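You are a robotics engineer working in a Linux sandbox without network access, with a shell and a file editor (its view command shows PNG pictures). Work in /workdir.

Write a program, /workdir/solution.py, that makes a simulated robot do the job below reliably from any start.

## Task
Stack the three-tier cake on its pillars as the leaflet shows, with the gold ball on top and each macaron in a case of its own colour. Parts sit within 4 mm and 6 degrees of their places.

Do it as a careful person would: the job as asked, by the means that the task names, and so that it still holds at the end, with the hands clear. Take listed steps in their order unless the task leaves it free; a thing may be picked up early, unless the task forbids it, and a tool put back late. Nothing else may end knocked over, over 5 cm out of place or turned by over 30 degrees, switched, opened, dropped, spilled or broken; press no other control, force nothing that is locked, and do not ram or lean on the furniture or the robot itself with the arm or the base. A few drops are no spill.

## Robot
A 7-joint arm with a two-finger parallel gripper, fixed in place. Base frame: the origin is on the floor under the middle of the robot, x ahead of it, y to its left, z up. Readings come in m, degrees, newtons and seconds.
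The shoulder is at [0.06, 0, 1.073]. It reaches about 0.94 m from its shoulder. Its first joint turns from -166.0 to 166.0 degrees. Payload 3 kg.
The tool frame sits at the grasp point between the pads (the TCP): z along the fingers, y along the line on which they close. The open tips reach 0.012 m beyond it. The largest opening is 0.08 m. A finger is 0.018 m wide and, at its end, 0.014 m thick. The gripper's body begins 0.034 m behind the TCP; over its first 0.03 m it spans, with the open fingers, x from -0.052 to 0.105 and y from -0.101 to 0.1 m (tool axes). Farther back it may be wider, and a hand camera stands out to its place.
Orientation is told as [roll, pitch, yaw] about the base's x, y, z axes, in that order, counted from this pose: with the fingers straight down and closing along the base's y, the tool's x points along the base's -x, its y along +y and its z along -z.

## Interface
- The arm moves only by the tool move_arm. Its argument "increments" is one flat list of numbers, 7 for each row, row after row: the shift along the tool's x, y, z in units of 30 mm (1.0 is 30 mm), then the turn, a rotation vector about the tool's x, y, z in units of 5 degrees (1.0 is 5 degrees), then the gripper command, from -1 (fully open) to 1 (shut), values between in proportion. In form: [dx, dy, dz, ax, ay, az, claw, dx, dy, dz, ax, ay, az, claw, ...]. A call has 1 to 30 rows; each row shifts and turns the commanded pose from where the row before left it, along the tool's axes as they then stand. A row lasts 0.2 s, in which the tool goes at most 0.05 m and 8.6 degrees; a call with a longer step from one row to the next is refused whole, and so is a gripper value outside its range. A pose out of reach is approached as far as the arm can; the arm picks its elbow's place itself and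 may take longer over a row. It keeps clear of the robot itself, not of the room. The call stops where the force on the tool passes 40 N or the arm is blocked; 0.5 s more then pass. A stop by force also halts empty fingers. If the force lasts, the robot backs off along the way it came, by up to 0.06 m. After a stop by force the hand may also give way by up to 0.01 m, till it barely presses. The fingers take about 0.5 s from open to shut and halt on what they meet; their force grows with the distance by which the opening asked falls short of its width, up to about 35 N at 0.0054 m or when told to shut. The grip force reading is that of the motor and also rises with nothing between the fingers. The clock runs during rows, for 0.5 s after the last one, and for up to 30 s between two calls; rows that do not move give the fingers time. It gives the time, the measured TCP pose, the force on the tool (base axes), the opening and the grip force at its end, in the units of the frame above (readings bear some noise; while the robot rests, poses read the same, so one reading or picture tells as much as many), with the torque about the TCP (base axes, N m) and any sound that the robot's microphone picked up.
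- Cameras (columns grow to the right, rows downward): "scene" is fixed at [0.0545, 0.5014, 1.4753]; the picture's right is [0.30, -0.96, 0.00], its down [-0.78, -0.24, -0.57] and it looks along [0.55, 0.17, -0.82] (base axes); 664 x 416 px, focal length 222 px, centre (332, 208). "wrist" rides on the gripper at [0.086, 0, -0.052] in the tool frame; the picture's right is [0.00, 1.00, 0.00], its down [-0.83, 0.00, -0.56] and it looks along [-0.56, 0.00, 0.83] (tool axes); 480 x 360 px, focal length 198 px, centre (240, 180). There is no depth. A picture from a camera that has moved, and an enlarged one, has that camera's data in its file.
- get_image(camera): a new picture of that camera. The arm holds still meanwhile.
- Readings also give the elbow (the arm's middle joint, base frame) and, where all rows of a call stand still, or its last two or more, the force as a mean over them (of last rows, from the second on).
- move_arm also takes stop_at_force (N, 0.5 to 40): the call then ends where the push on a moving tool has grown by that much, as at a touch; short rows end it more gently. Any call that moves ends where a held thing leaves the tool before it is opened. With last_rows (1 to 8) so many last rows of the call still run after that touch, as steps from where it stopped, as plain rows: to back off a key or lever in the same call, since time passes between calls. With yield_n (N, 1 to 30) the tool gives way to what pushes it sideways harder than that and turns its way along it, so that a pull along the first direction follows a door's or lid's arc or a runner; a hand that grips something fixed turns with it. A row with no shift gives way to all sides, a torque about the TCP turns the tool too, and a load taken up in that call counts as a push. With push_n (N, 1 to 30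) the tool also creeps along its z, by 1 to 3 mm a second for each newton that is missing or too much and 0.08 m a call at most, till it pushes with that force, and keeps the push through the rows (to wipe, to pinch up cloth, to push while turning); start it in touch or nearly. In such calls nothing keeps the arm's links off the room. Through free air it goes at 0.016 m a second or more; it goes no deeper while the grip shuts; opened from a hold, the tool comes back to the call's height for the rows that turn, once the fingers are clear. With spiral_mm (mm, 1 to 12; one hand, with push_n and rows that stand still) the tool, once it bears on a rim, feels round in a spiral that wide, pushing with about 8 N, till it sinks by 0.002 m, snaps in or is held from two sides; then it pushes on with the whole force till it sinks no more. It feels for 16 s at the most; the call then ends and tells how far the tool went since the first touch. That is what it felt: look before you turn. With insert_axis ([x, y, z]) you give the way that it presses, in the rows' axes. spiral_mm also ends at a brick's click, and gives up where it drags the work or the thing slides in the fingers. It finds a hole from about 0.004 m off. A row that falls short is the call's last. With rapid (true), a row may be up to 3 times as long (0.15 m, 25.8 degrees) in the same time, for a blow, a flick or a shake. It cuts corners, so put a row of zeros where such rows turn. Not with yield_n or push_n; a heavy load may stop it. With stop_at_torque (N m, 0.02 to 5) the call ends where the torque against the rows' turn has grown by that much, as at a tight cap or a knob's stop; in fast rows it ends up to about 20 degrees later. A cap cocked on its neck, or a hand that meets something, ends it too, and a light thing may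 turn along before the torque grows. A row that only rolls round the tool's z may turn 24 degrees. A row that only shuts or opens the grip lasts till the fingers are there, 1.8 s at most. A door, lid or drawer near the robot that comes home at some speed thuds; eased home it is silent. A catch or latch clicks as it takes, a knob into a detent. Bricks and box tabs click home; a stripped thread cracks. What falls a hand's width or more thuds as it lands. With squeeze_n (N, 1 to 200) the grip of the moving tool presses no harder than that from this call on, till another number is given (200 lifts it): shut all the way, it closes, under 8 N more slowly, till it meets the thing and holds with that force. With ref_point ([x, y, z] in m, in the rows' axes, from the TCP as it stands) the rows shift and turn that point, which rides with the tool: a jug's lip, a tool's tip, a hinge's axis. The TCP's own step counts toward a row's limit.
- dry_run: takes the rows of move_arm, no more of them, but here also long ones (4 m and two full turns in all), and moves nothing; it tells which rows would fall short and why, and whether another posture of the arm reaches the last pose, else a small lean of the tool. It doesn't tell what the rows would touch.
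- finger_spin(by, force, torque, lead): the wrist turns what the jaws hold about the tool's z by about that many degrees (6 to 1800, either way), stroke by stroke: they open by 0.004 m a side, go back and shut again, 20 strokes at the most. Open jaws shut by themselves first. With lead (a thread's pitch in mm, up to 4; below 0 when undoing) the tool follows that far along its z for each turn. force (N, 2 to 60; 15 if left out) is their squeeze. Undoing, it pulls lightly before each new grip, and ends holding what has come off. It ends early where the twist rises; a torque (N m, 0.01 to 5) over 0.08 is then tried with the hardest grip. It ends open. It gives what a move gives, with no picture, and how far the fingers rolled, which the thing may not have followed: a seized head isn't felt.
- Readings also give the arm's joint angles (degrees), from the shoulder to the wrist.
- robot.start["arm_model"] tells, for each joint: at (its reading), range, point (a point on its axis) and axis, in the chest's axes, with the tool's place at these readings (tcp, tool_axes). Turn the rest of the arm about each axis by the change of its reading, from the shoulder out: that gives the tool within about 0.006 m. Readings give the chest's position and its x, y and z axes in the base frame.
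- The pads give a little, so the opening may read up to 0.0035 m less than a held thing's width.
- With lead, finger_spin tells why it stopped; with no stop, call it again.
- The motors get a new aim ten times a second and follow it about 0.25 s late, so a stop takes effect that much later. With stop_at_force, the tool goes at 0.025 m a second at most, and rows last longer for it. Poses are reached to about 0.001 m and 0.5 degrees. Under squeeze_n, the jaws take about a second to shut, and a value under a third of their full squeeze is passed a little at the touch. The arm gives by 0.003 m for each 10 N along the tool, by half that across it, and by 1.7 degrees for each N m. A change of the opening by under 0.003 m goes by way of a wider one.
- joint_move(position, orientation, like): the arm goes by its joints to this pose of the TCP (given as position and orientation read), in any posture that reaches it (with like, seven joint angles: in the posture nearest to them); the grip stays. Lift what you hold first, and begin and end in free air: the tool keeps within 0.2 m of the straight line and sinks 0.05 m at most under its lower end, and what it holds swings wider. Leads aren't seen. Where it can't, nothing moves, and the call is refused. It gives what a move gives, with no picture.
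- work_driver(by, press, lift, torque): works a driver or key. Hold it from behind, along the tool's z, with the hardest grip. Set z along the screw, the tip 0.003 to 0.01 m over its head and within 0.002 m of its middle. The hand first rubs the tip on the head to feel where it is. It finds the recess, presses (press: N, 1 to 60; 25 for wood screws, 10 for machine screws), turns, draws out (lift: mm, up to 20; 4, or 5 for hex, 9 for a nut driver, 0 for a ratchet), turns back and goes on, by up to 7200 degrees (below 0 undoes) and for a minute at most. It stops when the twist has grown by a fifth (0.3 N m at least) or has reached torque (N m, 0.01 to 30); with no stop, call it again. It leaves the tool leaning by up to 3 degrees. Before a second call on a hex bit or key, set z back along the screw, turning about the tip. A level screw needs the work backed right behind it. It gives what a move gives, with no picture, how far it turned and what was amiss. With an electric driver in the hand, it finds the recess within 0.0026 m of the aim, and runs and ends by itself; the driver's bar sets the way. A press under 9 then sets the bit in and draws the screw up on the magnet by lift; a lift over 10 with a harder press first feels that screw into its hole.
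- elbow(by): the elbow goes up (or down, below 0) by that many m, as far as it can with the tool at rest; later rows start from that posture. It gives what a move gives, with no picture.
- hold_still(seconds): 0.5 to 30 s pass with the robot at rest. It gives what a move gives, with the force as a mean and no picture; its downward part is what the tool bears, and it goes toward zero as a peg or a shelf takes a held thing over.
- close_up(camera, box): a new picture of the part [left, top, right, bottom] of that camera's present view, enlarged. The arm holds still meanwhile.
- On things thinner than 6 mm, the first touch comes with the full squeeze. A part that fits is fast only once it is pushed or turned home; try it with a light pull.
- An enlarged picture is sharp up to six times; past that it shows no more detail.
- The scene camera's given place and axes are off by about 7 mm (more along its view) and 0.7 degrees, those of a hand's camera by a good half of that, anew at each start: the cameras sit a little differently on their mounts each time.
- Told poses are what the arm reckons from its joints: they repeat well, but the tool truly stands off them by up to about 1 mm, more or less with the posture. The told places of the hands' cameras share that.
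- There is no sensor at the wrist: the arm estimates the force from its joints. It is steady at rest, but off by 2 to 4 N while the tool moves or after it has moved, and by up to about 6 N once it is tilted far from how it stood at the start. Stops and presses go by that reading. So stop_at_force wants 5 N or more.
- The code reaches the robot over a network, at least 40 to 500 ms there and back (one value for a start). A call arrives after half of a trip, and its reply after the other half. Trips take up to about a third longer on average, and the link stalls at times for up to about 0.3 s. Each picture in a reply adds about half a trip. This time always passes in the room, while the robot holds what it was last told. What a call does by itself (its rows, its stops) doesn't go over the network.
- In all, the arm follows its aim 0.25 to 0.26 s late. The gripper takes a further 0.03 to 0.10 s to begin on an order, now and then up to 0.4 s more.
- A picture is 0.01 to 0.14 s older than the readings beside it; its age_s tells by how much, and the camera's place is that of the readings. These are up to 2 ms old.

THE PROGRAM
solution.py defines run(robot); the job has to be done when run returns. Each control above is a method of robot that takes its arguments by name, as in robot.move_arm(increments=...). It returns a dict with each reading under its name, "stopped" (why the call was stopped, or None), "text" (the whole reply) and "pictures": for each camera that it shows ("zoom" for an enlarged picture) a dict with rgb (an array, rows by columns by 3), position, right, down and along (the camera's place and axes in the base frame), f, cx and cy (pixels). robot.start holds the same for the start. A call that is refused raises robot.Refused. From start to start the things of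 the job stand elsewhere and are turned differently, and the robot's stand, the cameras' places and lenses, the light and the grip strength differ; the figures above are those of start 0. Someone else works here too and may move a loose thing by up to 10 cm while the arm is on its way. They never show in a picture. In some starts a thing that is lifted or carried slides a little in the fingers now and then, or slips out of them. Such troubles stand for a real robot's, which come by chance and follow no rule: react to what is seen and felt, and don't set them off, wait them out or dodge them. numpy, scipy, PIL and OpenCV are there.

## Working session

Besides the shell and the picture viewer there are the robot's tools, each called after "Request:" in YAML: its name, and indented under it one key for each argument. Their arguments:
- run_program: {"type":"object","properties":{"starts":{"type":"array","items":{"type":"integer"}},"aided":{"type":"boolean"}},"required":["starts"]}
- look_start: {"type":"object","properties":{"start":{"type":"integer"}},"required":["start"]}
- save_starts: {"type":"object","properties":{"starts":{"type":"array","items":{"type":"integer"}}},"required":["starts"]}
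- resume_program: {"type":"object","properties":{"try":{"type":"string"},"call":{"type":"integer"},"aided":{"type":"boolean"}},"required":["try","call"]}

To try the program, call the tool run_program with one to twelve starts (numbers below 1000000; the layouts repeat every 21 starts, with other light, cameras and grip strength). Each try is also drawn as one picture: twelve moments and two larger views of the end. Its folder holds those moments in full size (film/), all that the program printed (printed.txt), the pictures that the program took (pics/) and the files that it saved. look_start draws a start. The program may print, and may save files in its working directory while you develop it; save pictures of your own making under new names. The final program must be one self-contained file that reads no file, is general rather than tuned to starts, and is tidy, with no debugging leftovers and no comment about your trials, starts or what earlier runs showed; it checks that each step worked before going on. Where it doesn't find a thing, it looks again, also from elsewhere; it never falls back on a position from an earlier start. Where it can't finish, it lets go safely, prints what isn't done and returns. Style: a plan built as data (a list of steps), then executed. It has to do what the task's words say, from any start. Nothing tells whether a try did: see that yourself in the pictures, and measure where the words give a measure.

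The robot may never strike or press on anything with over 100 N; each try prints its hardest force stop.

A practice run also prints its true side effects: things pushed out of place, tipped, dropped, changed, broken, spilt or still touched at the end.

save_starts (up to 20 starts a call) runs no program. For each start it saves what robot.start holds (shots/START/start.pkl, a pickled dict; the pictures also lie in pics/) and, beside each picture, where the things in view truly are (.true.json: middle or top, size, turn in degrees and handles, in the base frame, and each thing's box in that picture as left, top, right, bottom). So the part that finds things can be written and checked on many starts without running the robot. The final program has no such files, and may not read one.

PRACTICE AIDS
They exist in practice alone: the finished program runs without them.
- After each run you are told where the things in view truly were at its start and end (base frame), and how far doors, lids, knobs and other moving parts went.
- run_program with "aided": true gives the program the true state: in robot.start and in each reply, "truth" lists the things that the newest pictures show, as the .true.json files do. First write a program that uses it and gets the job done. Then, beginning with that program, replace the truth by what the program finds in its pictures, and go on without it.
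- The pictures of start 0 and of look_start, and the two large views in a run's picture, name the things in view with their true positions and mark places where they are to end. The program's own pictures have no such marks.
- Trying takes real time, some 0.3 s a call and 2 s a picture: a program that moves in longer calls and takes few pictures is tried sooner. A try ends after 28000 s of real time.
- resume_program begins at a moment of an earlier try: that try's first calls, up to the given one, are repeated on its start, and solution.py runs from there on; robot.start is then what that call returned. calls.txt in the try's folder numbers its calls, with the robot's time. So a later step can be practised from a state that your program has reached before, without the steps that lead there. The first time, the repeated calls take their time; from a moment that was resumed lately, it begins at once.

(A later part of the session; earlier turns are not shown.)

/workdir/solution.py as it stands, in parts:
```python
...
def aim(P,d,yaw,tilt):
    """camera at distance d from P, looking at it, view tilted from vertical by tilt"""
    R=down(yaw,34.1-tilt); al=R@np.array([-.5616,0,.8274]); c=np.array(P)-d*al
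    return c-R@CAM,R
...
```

View /tmp/a.png

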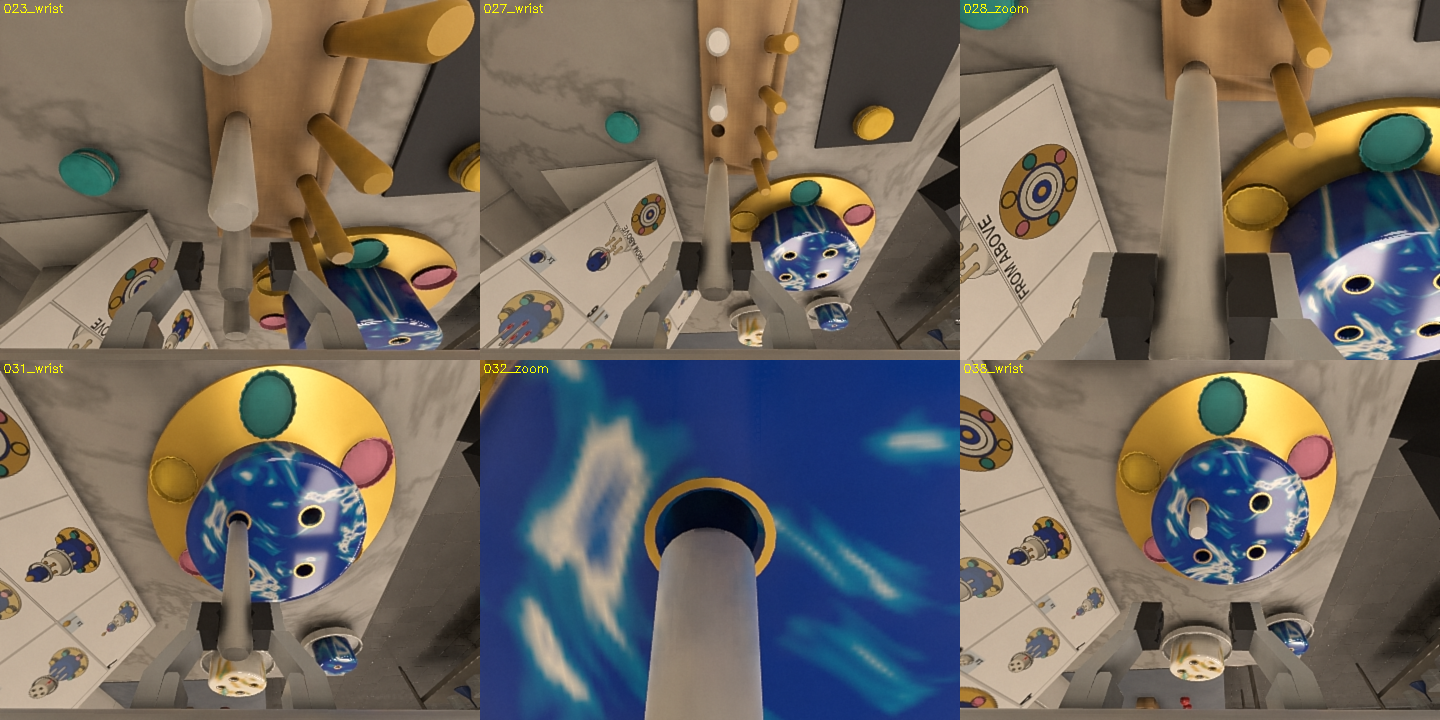

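```bash
cd /workdir
mkdir -p src; cat > src/10_head.py <<'E'
"""Stacks the three-tier cake in the leaflet's order.

The hand camera is calibrated on the bottom tier's sockets, every part is measured just before it is
gripped and again in the hand, and every placing is felt home and then checked in a picture.
Lengths are in metres, angles in degrees, and a part's origin is the middle of its underside.
"""
import itertools
from dataclasses import dataclass, field

import cv2
import numpy as np
from scipy.ndimage import gaussian_filter1d
from scipy.optimize import least_squares
from scipy.spatial.transform import Rotation

X, Y, Z = np.eye(3)

USUAL_COUNTER_HEIGHT = 0.74

BOARD_RADIUS, BOARD_TOP = 0.148, 0.012
CASE_CIRCLE, CASE_RADIUS, CASE_FLOOR, CASE_TOP, FIRST_CASE_ANGLE = 0.1173, 0.025, 0.013, 0.0185, 15.0
RIM_TOP, RIM_BOTTOM, RIM_WALL, PLATE_FLOOR = 0.030, 0.014, 0.003, 0.018
FOOT_RADIUS = 0.0115
MACARON_RADIUS, MACARON_HEIGHT = 0.0207, 0.024
BALL_RADIUS, BALL_CENTRE, STICK_RADIUS = 0.016, 0.056, 0.003
RACK_MIDDLE, RACK_HALF, RACK_TOP, RACK_FLOOR = -0.023, (0.112, 0.046), 0.031, 0.006
RACK_COLUMNS, RACK_ROW = (-0.069, -0.023, 0.023, 0.069), 0.027
COLOURS = ("pink", "teal", "yellow")

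FINGER_TIP, FULL_OPENING = 0.012, 0.08
SHOULDER = np.array([0.06, 0.0, 1.073])


class Trouble(Exception):
    """An attempt at a step has failed."""


class Slipped(Trouble):
    """The held part has left the fingers."""


# ---------------------------------------------------------------------------------------- geometry

def unit(v):
    return v / np.maximum(np.linalg.norm(v, axis=-1, keepdims=True), 1e-12)


def flat(v):
    return np.asarray(v) * [1.0, 1.0, 0.0]


def heading(angle):
    a = np.radians(angle)
    return np.stack([np.cos(a), np.sin(a), np.zeros_like(a)], axis=-1)


def bearing(v):
    return np.degrees(np.arctan2(v[..., 1], v[..., 0]))


def wrap(angle, period=360.0):
    return (angle + period / 2) % period - period / 2


def turn(axis, angle=1.0):
    return Rotation.from_rotvec(np.radians(angle) * np.asarray(axis, float)).as_matrix()


def turn_vector(R):
    return np.degrees(Rotation.from_matrix(R).as_rotvec())


def angle_between(a, b):
    return float(np.degrees(np.arccos(np.clip(unit(a) @ unit(b), -1.0, 1.0))))


def swing(a, b):
    """The smallest rotation that takes direction a to direction b."""
    return turn(unit(np.cross(a, b)), angle_between(a, b))


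FINGERS_DOWN = np.diag([-1.0, 1.0, -1.0])


def hand_axes(yaw, pitch=0.0):
    """Fingers down and turned by yaw; a positive pitch raises the camera's side."""
    return turn(Z, yaw) @ FINGERS_DOWN @ turn(Y, pitch)


class Pose:
    def __init__(self, p=(0.0, 0.0, 0.0), R=np.eye(3)):
        self.p, self.R = np.array(p, float), np.array(R, float)

    def __matmul__(self, other):
        return Pose(self.p + self.R @ other.p, self.R @ other.R)

    def __call__(self, points):
        return np.asarray(points) @ self.R.T + self.p

    @property
    def inverse(self):
        return Pose(-self.R.T @ self.p, self.R.T)

    @property
    def axis(self):
        return self.R[:, 2]

    @property
    def yaw(self):
        return float(bearing(swing(self.axis, Z) @ self.R[:, 0]))

    @property
    def lean(self):
        return angle_between(self.axis, Z)

    def shifted(self, shift):
        return Pose(self.p + shift, self.R)

    def turned(self, R, pivot):
        return Pose(pivot + R @ (self.p - pivot), R @ self.R)

    def toward(self, other, share):
        return Pose(self.p + share * (other.p - self.p), self.R @ turn(turn_vector(self.R.T @ other.R), share))

    def gap(self, other):
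        """Distance and angle to another pose."""
        return float(np.linalg.norm(other.p - self.p)), float(np.linalg.norm(turn_vector(self.R.T @ other.R)))


def upright(p, yaw=0.0):
    return Pose(p, turn(Z, yaw))


def circle(radius, z=0.0, count=48):
    return radius * heading(np.arange(count) * 360.0 / count) + z * Z


def square(radius, z=0.0):
    return circle(radius, z, 4)


CAMERA = Pose([0.086, 0.0, -0.052], np.array([[0, 1, 0], [-0.8274, 0, -0.5616], [-0.5616, 0, 0.8274]]).T)


def camera_at(position, axes):
    """The tool pose that puts the hand camera at a position."""
    return Pose(position - axes @ CAMERA.p, axes)

E
cat > src/30_motion.py <<'E'

# --------------------------------------------------------------------------------------- clearance

class Drum:
    """An upright cylinder to keep clear of."""

    def __init__(self, base, radius, height):
        self.base, self.radius, self.height = np.array(base), radius, height

    def distance(self, points):
        d = points - self.base
        side = np.hypot(d[..., 0], d[..., 1]) - self.radius
        above = d[..., 2] - self.height
        return np.hypot(np.maximum(side, 0), np.maximum(above, 0)) + np.minimum(np.maximum(side, above), 0)


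class Block:
    """A box to keep clear of."""

    def __init__(self, pose, half):
        self.local, self.half = pose.inverse, np.array(half)

    def distance(self, points):
        d = np.abs(self.local(points)) - self.half
        return np.linalg.norm(np.maximum(d, 0), axis=-1) + np.minimum(d.max(axis=-1), 0)


def box_skin(xs, ys, zs, spacing):
    axes = [np.linspace(lo, hi, max(2, int(np.ceil((hi - lo) / spacing)) + 1)) for lo, hi in (xs, ys, zs)]
    grid = np.array(list(itertools.product(*axes)))
    return grid[((grid == grid.min(axis=0)) | (grid == grid.max(axis=0))).any(axis=1)]


HAND_SKIN = np.vstack([
    box_skin((-0.019, 0.019), (-0.1, 0.1), (-0.046, -0.034), 0.0125),
    box_skin((-0.031, 0.031), (-0.103, 0.103), (-0.12, -0.075), 0.035),
    box_skin((-0.024, 0.024), (-0.102, 0.102), (-0.075, -0.06), 0.03),
    box_skin((-0.053, -0.028), (-0.016, 0.016), (-0.085, -0.044), 0.016),
    box_skin((0.072, 0.11), (-0.016, 0.016), (-0.083, -0.046), 0.019),
    box_skin((0.03, 0.072), (-0.006, 0.006), (-0.095, -0.07), 0.02),
    box_skin((-0.045, 0.045), (-0.1, 0.1), (-0.17, -0.12), 0.05),
])
FINGER_PROFILE = [(0.012, 0.0, 0.014), (0.003, 0.0, 0.014), (-0.006, 0.0, 0.014),
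                  (-0.015, 0.011, 0.021), (-0.024, 0.01, 0.026), (-0.034, 0.01, 0.026)]


def finger_skin(opening):
    return np.array([(x, side * (opening / 2 + y), z) for z, inner, outer in FINGER_PROFILE
                     for y in (inner, outer) for x in (-0.009, 0.0, 0.009) for side in (-1, 1)])


def clearance(points, obstacles):
    """The least distance of each set of points (the last two axes) from the obstacles."""
    least = np.full(points.shape[:-2], np.inf)
    for obstacle in obstacles:
        least = np.minimum(least, obstacle.distance(points).min(axis=-1))
    return least


def placed(poses, points):
    return np.array([pose(points) for pose in poses])


# -------------------------------------------------------------------------------------- kinematics

class Kinematics:
    """Estimates the elbow-up posture for tool poses, to rank them before the robot is asked."""

    LINK_RADIUS = 0.068

    def __init__(self, start):
        model, chest = start["arm_model"], np.array(start["chest position"])
        self.rest = np.radians(model["at"])
        self.points = np.array(model["point"]) + chest
        self.axes = unit(np.array(model["axis"]))
        self.tool = Pose(np.array(model["tcp"]) + chest, np.array(model["tool_axes"]).T)
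        self.low, self.high = np.radians(np.array(model["range"]) + [6.0, -6.0]).T
        self.low[3] = np.radians(38.0)

    def forward(self, q):
        R, t = np.tile(np.eye(3), (len(q), 1, 1)), np.zeros((len(q), 3))
        points, axes = [], []
        for j in range(7):
            points.append(R @ self.points[j] + t)
            axes.append(R @ self.axes[j])
            R = R @ Rotation.from_rotvec(np.outer(q[:, j] - self.rest[j], self.axes[j])).as_matrix()
            t = points[-1] - R @ self.points[j]
        return R @ self.tool.p + t, R @ self.tool.R, np.stack(points, axis=1), np.stack(axes, axis=1)

    def solve(self, poses):
        """Joint angles, whether each pose is reached, and points along the forearm and wrist."""
        goal_p, goal_R = np.array([p.p for p in poses]), np.array([p.R for p in poses])
        usual = np.array([[polar(p)[0], 25.0, 0.0, 110.0, 0.0, 50.0, -polar(p)[3]] for p in poses])
        usual = np.radians(usual)
        q = np.clip(usual, self.low, self.high)
        weight = np.array([1.0, 1.0, 0.5, 1.0, 1.0, 1.0, 1.0])
        for _ in range(30):
            p, R, points, axes = self.forward(q)
            error = np.hstack([goal_p - p, 0.3 * Rotation.from_matrix(goal_R @ R.transpose(0, 2, 1)).as_rotvec()])
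            J = np.concatenate([np.cross(axes, p[:, None] - points), 0.3 * axes], axis=2) * weight[:, None]
            gain = np.linalg.solve(J.transpose(0, 2, 1) @ J + 4e-4 * np.eye(6), error[..., None])
            q = np.clip(q + np.clip((J @ gain)[..., 0] * weight, -0.3, 0.3), self.low, self.high)
        elbow, wrist, flange = points[:, 3], points[:, 4], p - 0.2 * R[:, :, 2]
        links = [elbow + share * (wrist - elbow) for share in (0.2, 0.4, 0.6, 0.8, 1.0)] + [flange]
        return np.degrees(q), np.linalg.norm(error, axis=1) < 0.002, np.stack(links, axis=1)

    def strain(self, q):
        """Grows as a posture nears a joint's limit, full stretch or the wrist's singular line."""
        room = np.minimum(q - np.degrees(self.low), np.degrees(self.high) - q)
        return (np.square(np.maximum(1 - room / 25, 0)).sum(axis=1)
                + np.square(np.maximum(1 - q[:, 5] / 25, 0)) + np.square(q[:, 4] / 110))


def polar(pose):
    """Azimuth, radius and height round the shoulder, the wrist's twist, and the tool's lean."""
    azimuth = float(bearing(pose.p - SHOULDER))
    R = turn(Z, -azimuth) @ pose.R
    lean = swing(-Z, R[:, 2])
    twist = wrap(bearing(-(lean.T @ R)[:, 0]) - 45.0) + 45.0
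    return np.array([azimuth, np.linalg.norm(flat(pose.p - SHOULDER)), pose.p[2], twist, *turn_vector(lean)])


def from_polar(values):
    azimuth, radius, height, twist = values[:4]
    return Pose(flat(SHOULDER) + radius * heading(azimuth) + height * Z,
                turn(Z, azimuth) @ turn(values[4:]) @ hand_axes(twist))


def line(start, goal, step=0.02):
    distance, angle = start.gap(goal)
    count = max(1, int(np.ceil(max(distance / step, angle / 10))))
    return [start.toward(goal, k / count) for k in range(1, count + 1)]


def sweep(start, goal):
    """A way round the shoulder on which the wrist doesn't wind past its limits."""
    a, b = polar(start), polar(goal)
    count = max(1, int(np.ceil(max(start.gap(goal)[0] / 0.025, np.abs(b - a)[3:].max() / 8))))
    return [from_polar(a + (b - a) * k / count) for k in range(1, count + 1)]


# --------------------------------------------------------------------------------------------- arm

class Arm:
    """Moves the tool along lists of poses and keeps track of the pose last commanded."""

    def __init__(self, robot):
        self.robot = robot
        self.kinematics = Kinematics(robot.start)
        self.claw = 1 - 2 * robot.start["opening"] / FULL_OPENING
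        self.holding = False
        self.read(robot.start)
        self.aim, self.readings = self.pose, 1

    def read(self, reply):
        R = Rotation.from_euler("xyz", reply["orientation"], degrees=True).as_matrix()
        self.pose = Pose(reply["position"], R @ FINGERS_DOWN)
        self.opening, self.force = reply["opening"], np.array(reply["ft_force"])

    def rows(self, path):
        return [float(v) for a, b in zip([self.aim] + path, path)
                for v in (*(a.R.T @ (b.p - a.p) / 0.03), *(turn_vector(a.R.T @ b.R) / 5), self.claw)]

    def can_follow(self, path):
        picks = np.unique(np.linspace(0, len(path) - 1, 30).round().astype(int))
        try:
            return "would fall short" not in self.robot.dry_run(increments=self.rows([path[k] for k in picks]))
        except self.robot.Refused:
            return False

    def paced(self, path, speed):
        """One pose for each row, starting and ending gently."""
        knots = [self.aim] + path
        efforts = [max(d / (0.2 * speed), a / min(8.0, 50 * speed), 1e-9)
                   for d, a in (p.gap(q) for p, q in zip(knots, path))]
        marks = np.concatenate([[0.0], np.cumsum(efforts)])
        count = int(np.ceil(marks[-1])) + (2 if marks[-1] > 1 else 0)
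        pace = np.minimum(np.minimum(np.arange(1, count + 1), np.arange(count, 0, -1)), 2.5) if count > 3 else np.ones(count)
        places = np.interp(np.cumsum(pace) / pace.sum() * marks[-1], marks, np.arange(len(knots)))
        return [knots[min(int(s), len(path) - 1)].toward(knots[min(int(s), len(path) - 1) + 1], s - min(int(s), len(path) - 1))
                for s in places]

    def follow(self, path, speed=0.18, rest=0, **options):
        """Runs through the poses; gives the reason where the robot stopped early."""
        poses = self.paced(path, speed)
        poses += [poses[-1]] * rest
        for first in range(0, len(poses), 30):
            chunk = poses[first:first + 30]
            reply = self.robot.move_arm(increments=self.rows(chunk), **options)
            self.read(reply)
            if reply["stopped"]:
                self.aim, self.readings = self.pose, 1
                if self.holding and self.opening < 0.0015:
                    raise Slipped("it slipped from the fingers")
                return reply["stopped"]
            self.aim = chunk[-1]
        self.readings = min(self.readings + 1, 4)
        self.aim = self.aim.toward(self.pose, 1.0 if self.aim.gap(self.pose)[0] > 0.004 else 1 / self.readings)
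        return None

    def move(self, path, speed=0.18, rest=0):
        stopped = self.follow(path, speed, rest)
        if stopped:
            raise Trouble(f"the arm was stopped: {stopped}")

    def touch(self, goal, force, speed=0.025):
        """Goes straight toward a pose and tells whether the tool met something first."""
        return self.follow([goal], speed, stop_at_force=force) is not None

    def jump(self, goal):
        like = self.kinematics.solve([goal])[0][0]
        angles = Rotation.from_matrix(goal.R @ FINGERS_DOWN).as_euler("xyz", degrees=True)
        try:
            reply = self.robot.joint_move(position=goal.p.tolist(), orientation=angles.tolist(), like=like.tolist())
        except self.robot.Refused as reason:
            raise Trouble(f"no posture reaches the pose: {reason}")
        self.read(reply)
        self.aim, self.readings = self.pose, 1
        if reply["stopped"]:
            raise Trouble(f"the arm was stopped: {reply['stopped']}")

    def set_opening(self, width, **options):
        self.claw = float(np.clip(1 - 2 * width / FULL_OPENING, -1, 1))
        self.read(self.robot.move_arm(increments=self.rows([self.aim]), **options))

E
cat > dev/collect.py <<'E'
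def run(robot):
    import time
    arm=Arm(robot); t0=time.time()
    T=robot.start['truth']
    L=np.array([t['centre'] for t in T if 'pillar' in t['name']]).mean(0); M=[t['centre'] for t in T if t['name']=='middle tier'][0]
    def go(goal):
        path=sweep(arm.aim,goal); q,ok,_=arm.kinematics.solve([goal]); can=arm.can_follow(path)
        if can: arm.move(path,rest=2)
        r=robot.hold_still(seconds=.5)
        print(ok[0],can,q[0].round(),np.round(r['joint angles']),np.round(np.array(arm.pose.gap(goal))*[1e3,1],1)); return can
    arm.move([arm.aim.shifted(Z*(1.1-arm.aim.p[2]))])
    c=(L+M)/2+heading(225)*.06; az=float(bearing(c-SHOULDER))
    go(camera_at(flat(c)+1.18*Z,hand_axes(az,22)))
    p=robot.get_image(camera='wrist')['pictures']['wrist']; im=p['rgb'].astype(float)
    m=((im[...,2]>1.4*im[...,0]+10)&(im[...,2]>1.2*im[...,1])).astype(np.uint8); m=cv2.morphologyEx(m,cv2.MORPH_CLOSE,np.ones((5,5),np.uint8))
    cs=max(cv2.findContours(m,0,1)[0],key=cv2.contourArea); (u,v),_=cv2.minEnclosingCircle(cs)
    d=(u-240)/p['f']*p['right']+(v-180)/p['f']*p['down']+p['along']; B=p['position']+d*(.812-p['position'][2])/d[2]; print('B',B.round(3))
    az=float(bearing(B-SHOULDER)); rad=np.linalg.norm(flat(B-SHOULDER)); e=heading(az); n=heading(az+90)
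    for s,o in ((.27,0),(0,.04),(-.27,.1),(-.35,-.08)):
        c=flat(B)+n*s+e*o; r=np.linalg.norm(flat(c-SHOULDER)); c=flat(SHOULDER)+unit(flat(c-SHOULDER))*min(r,.6)
        if go(camera_at(c+1.2*Z,hand_axes(az,18))):
            robot.get_image(camera='wrist'); robot.close_up(camera='wrist',box=[100,20,380,230])
    for tw,pitch,off in ((0,30,0),(0,-12,.22),(90,10,.1),(170,0,.12),(-85,10,.1)):
        R=hand_axes(az+tw,pitch); c=B+.27*Z-heading(az+tw)*off
        if go(camera_at(c,R)):
            q=(arm.pose@CAMERA).inverse(B); u=240+198*q[0]/q[2]; v=180+198*q[1]/q[2]; h=198*.085/q[2]
            robot.close_up(camera='wrist',box=[int(u-h*4/3),int(max(0,v-h)),int(u+h*4/3),int(v+h)])
    print('real',time.time()-t0)
E
cat src/10_head.py src/30_motion.py dev/collect.py > solution.py
```

```text
(no output)
```

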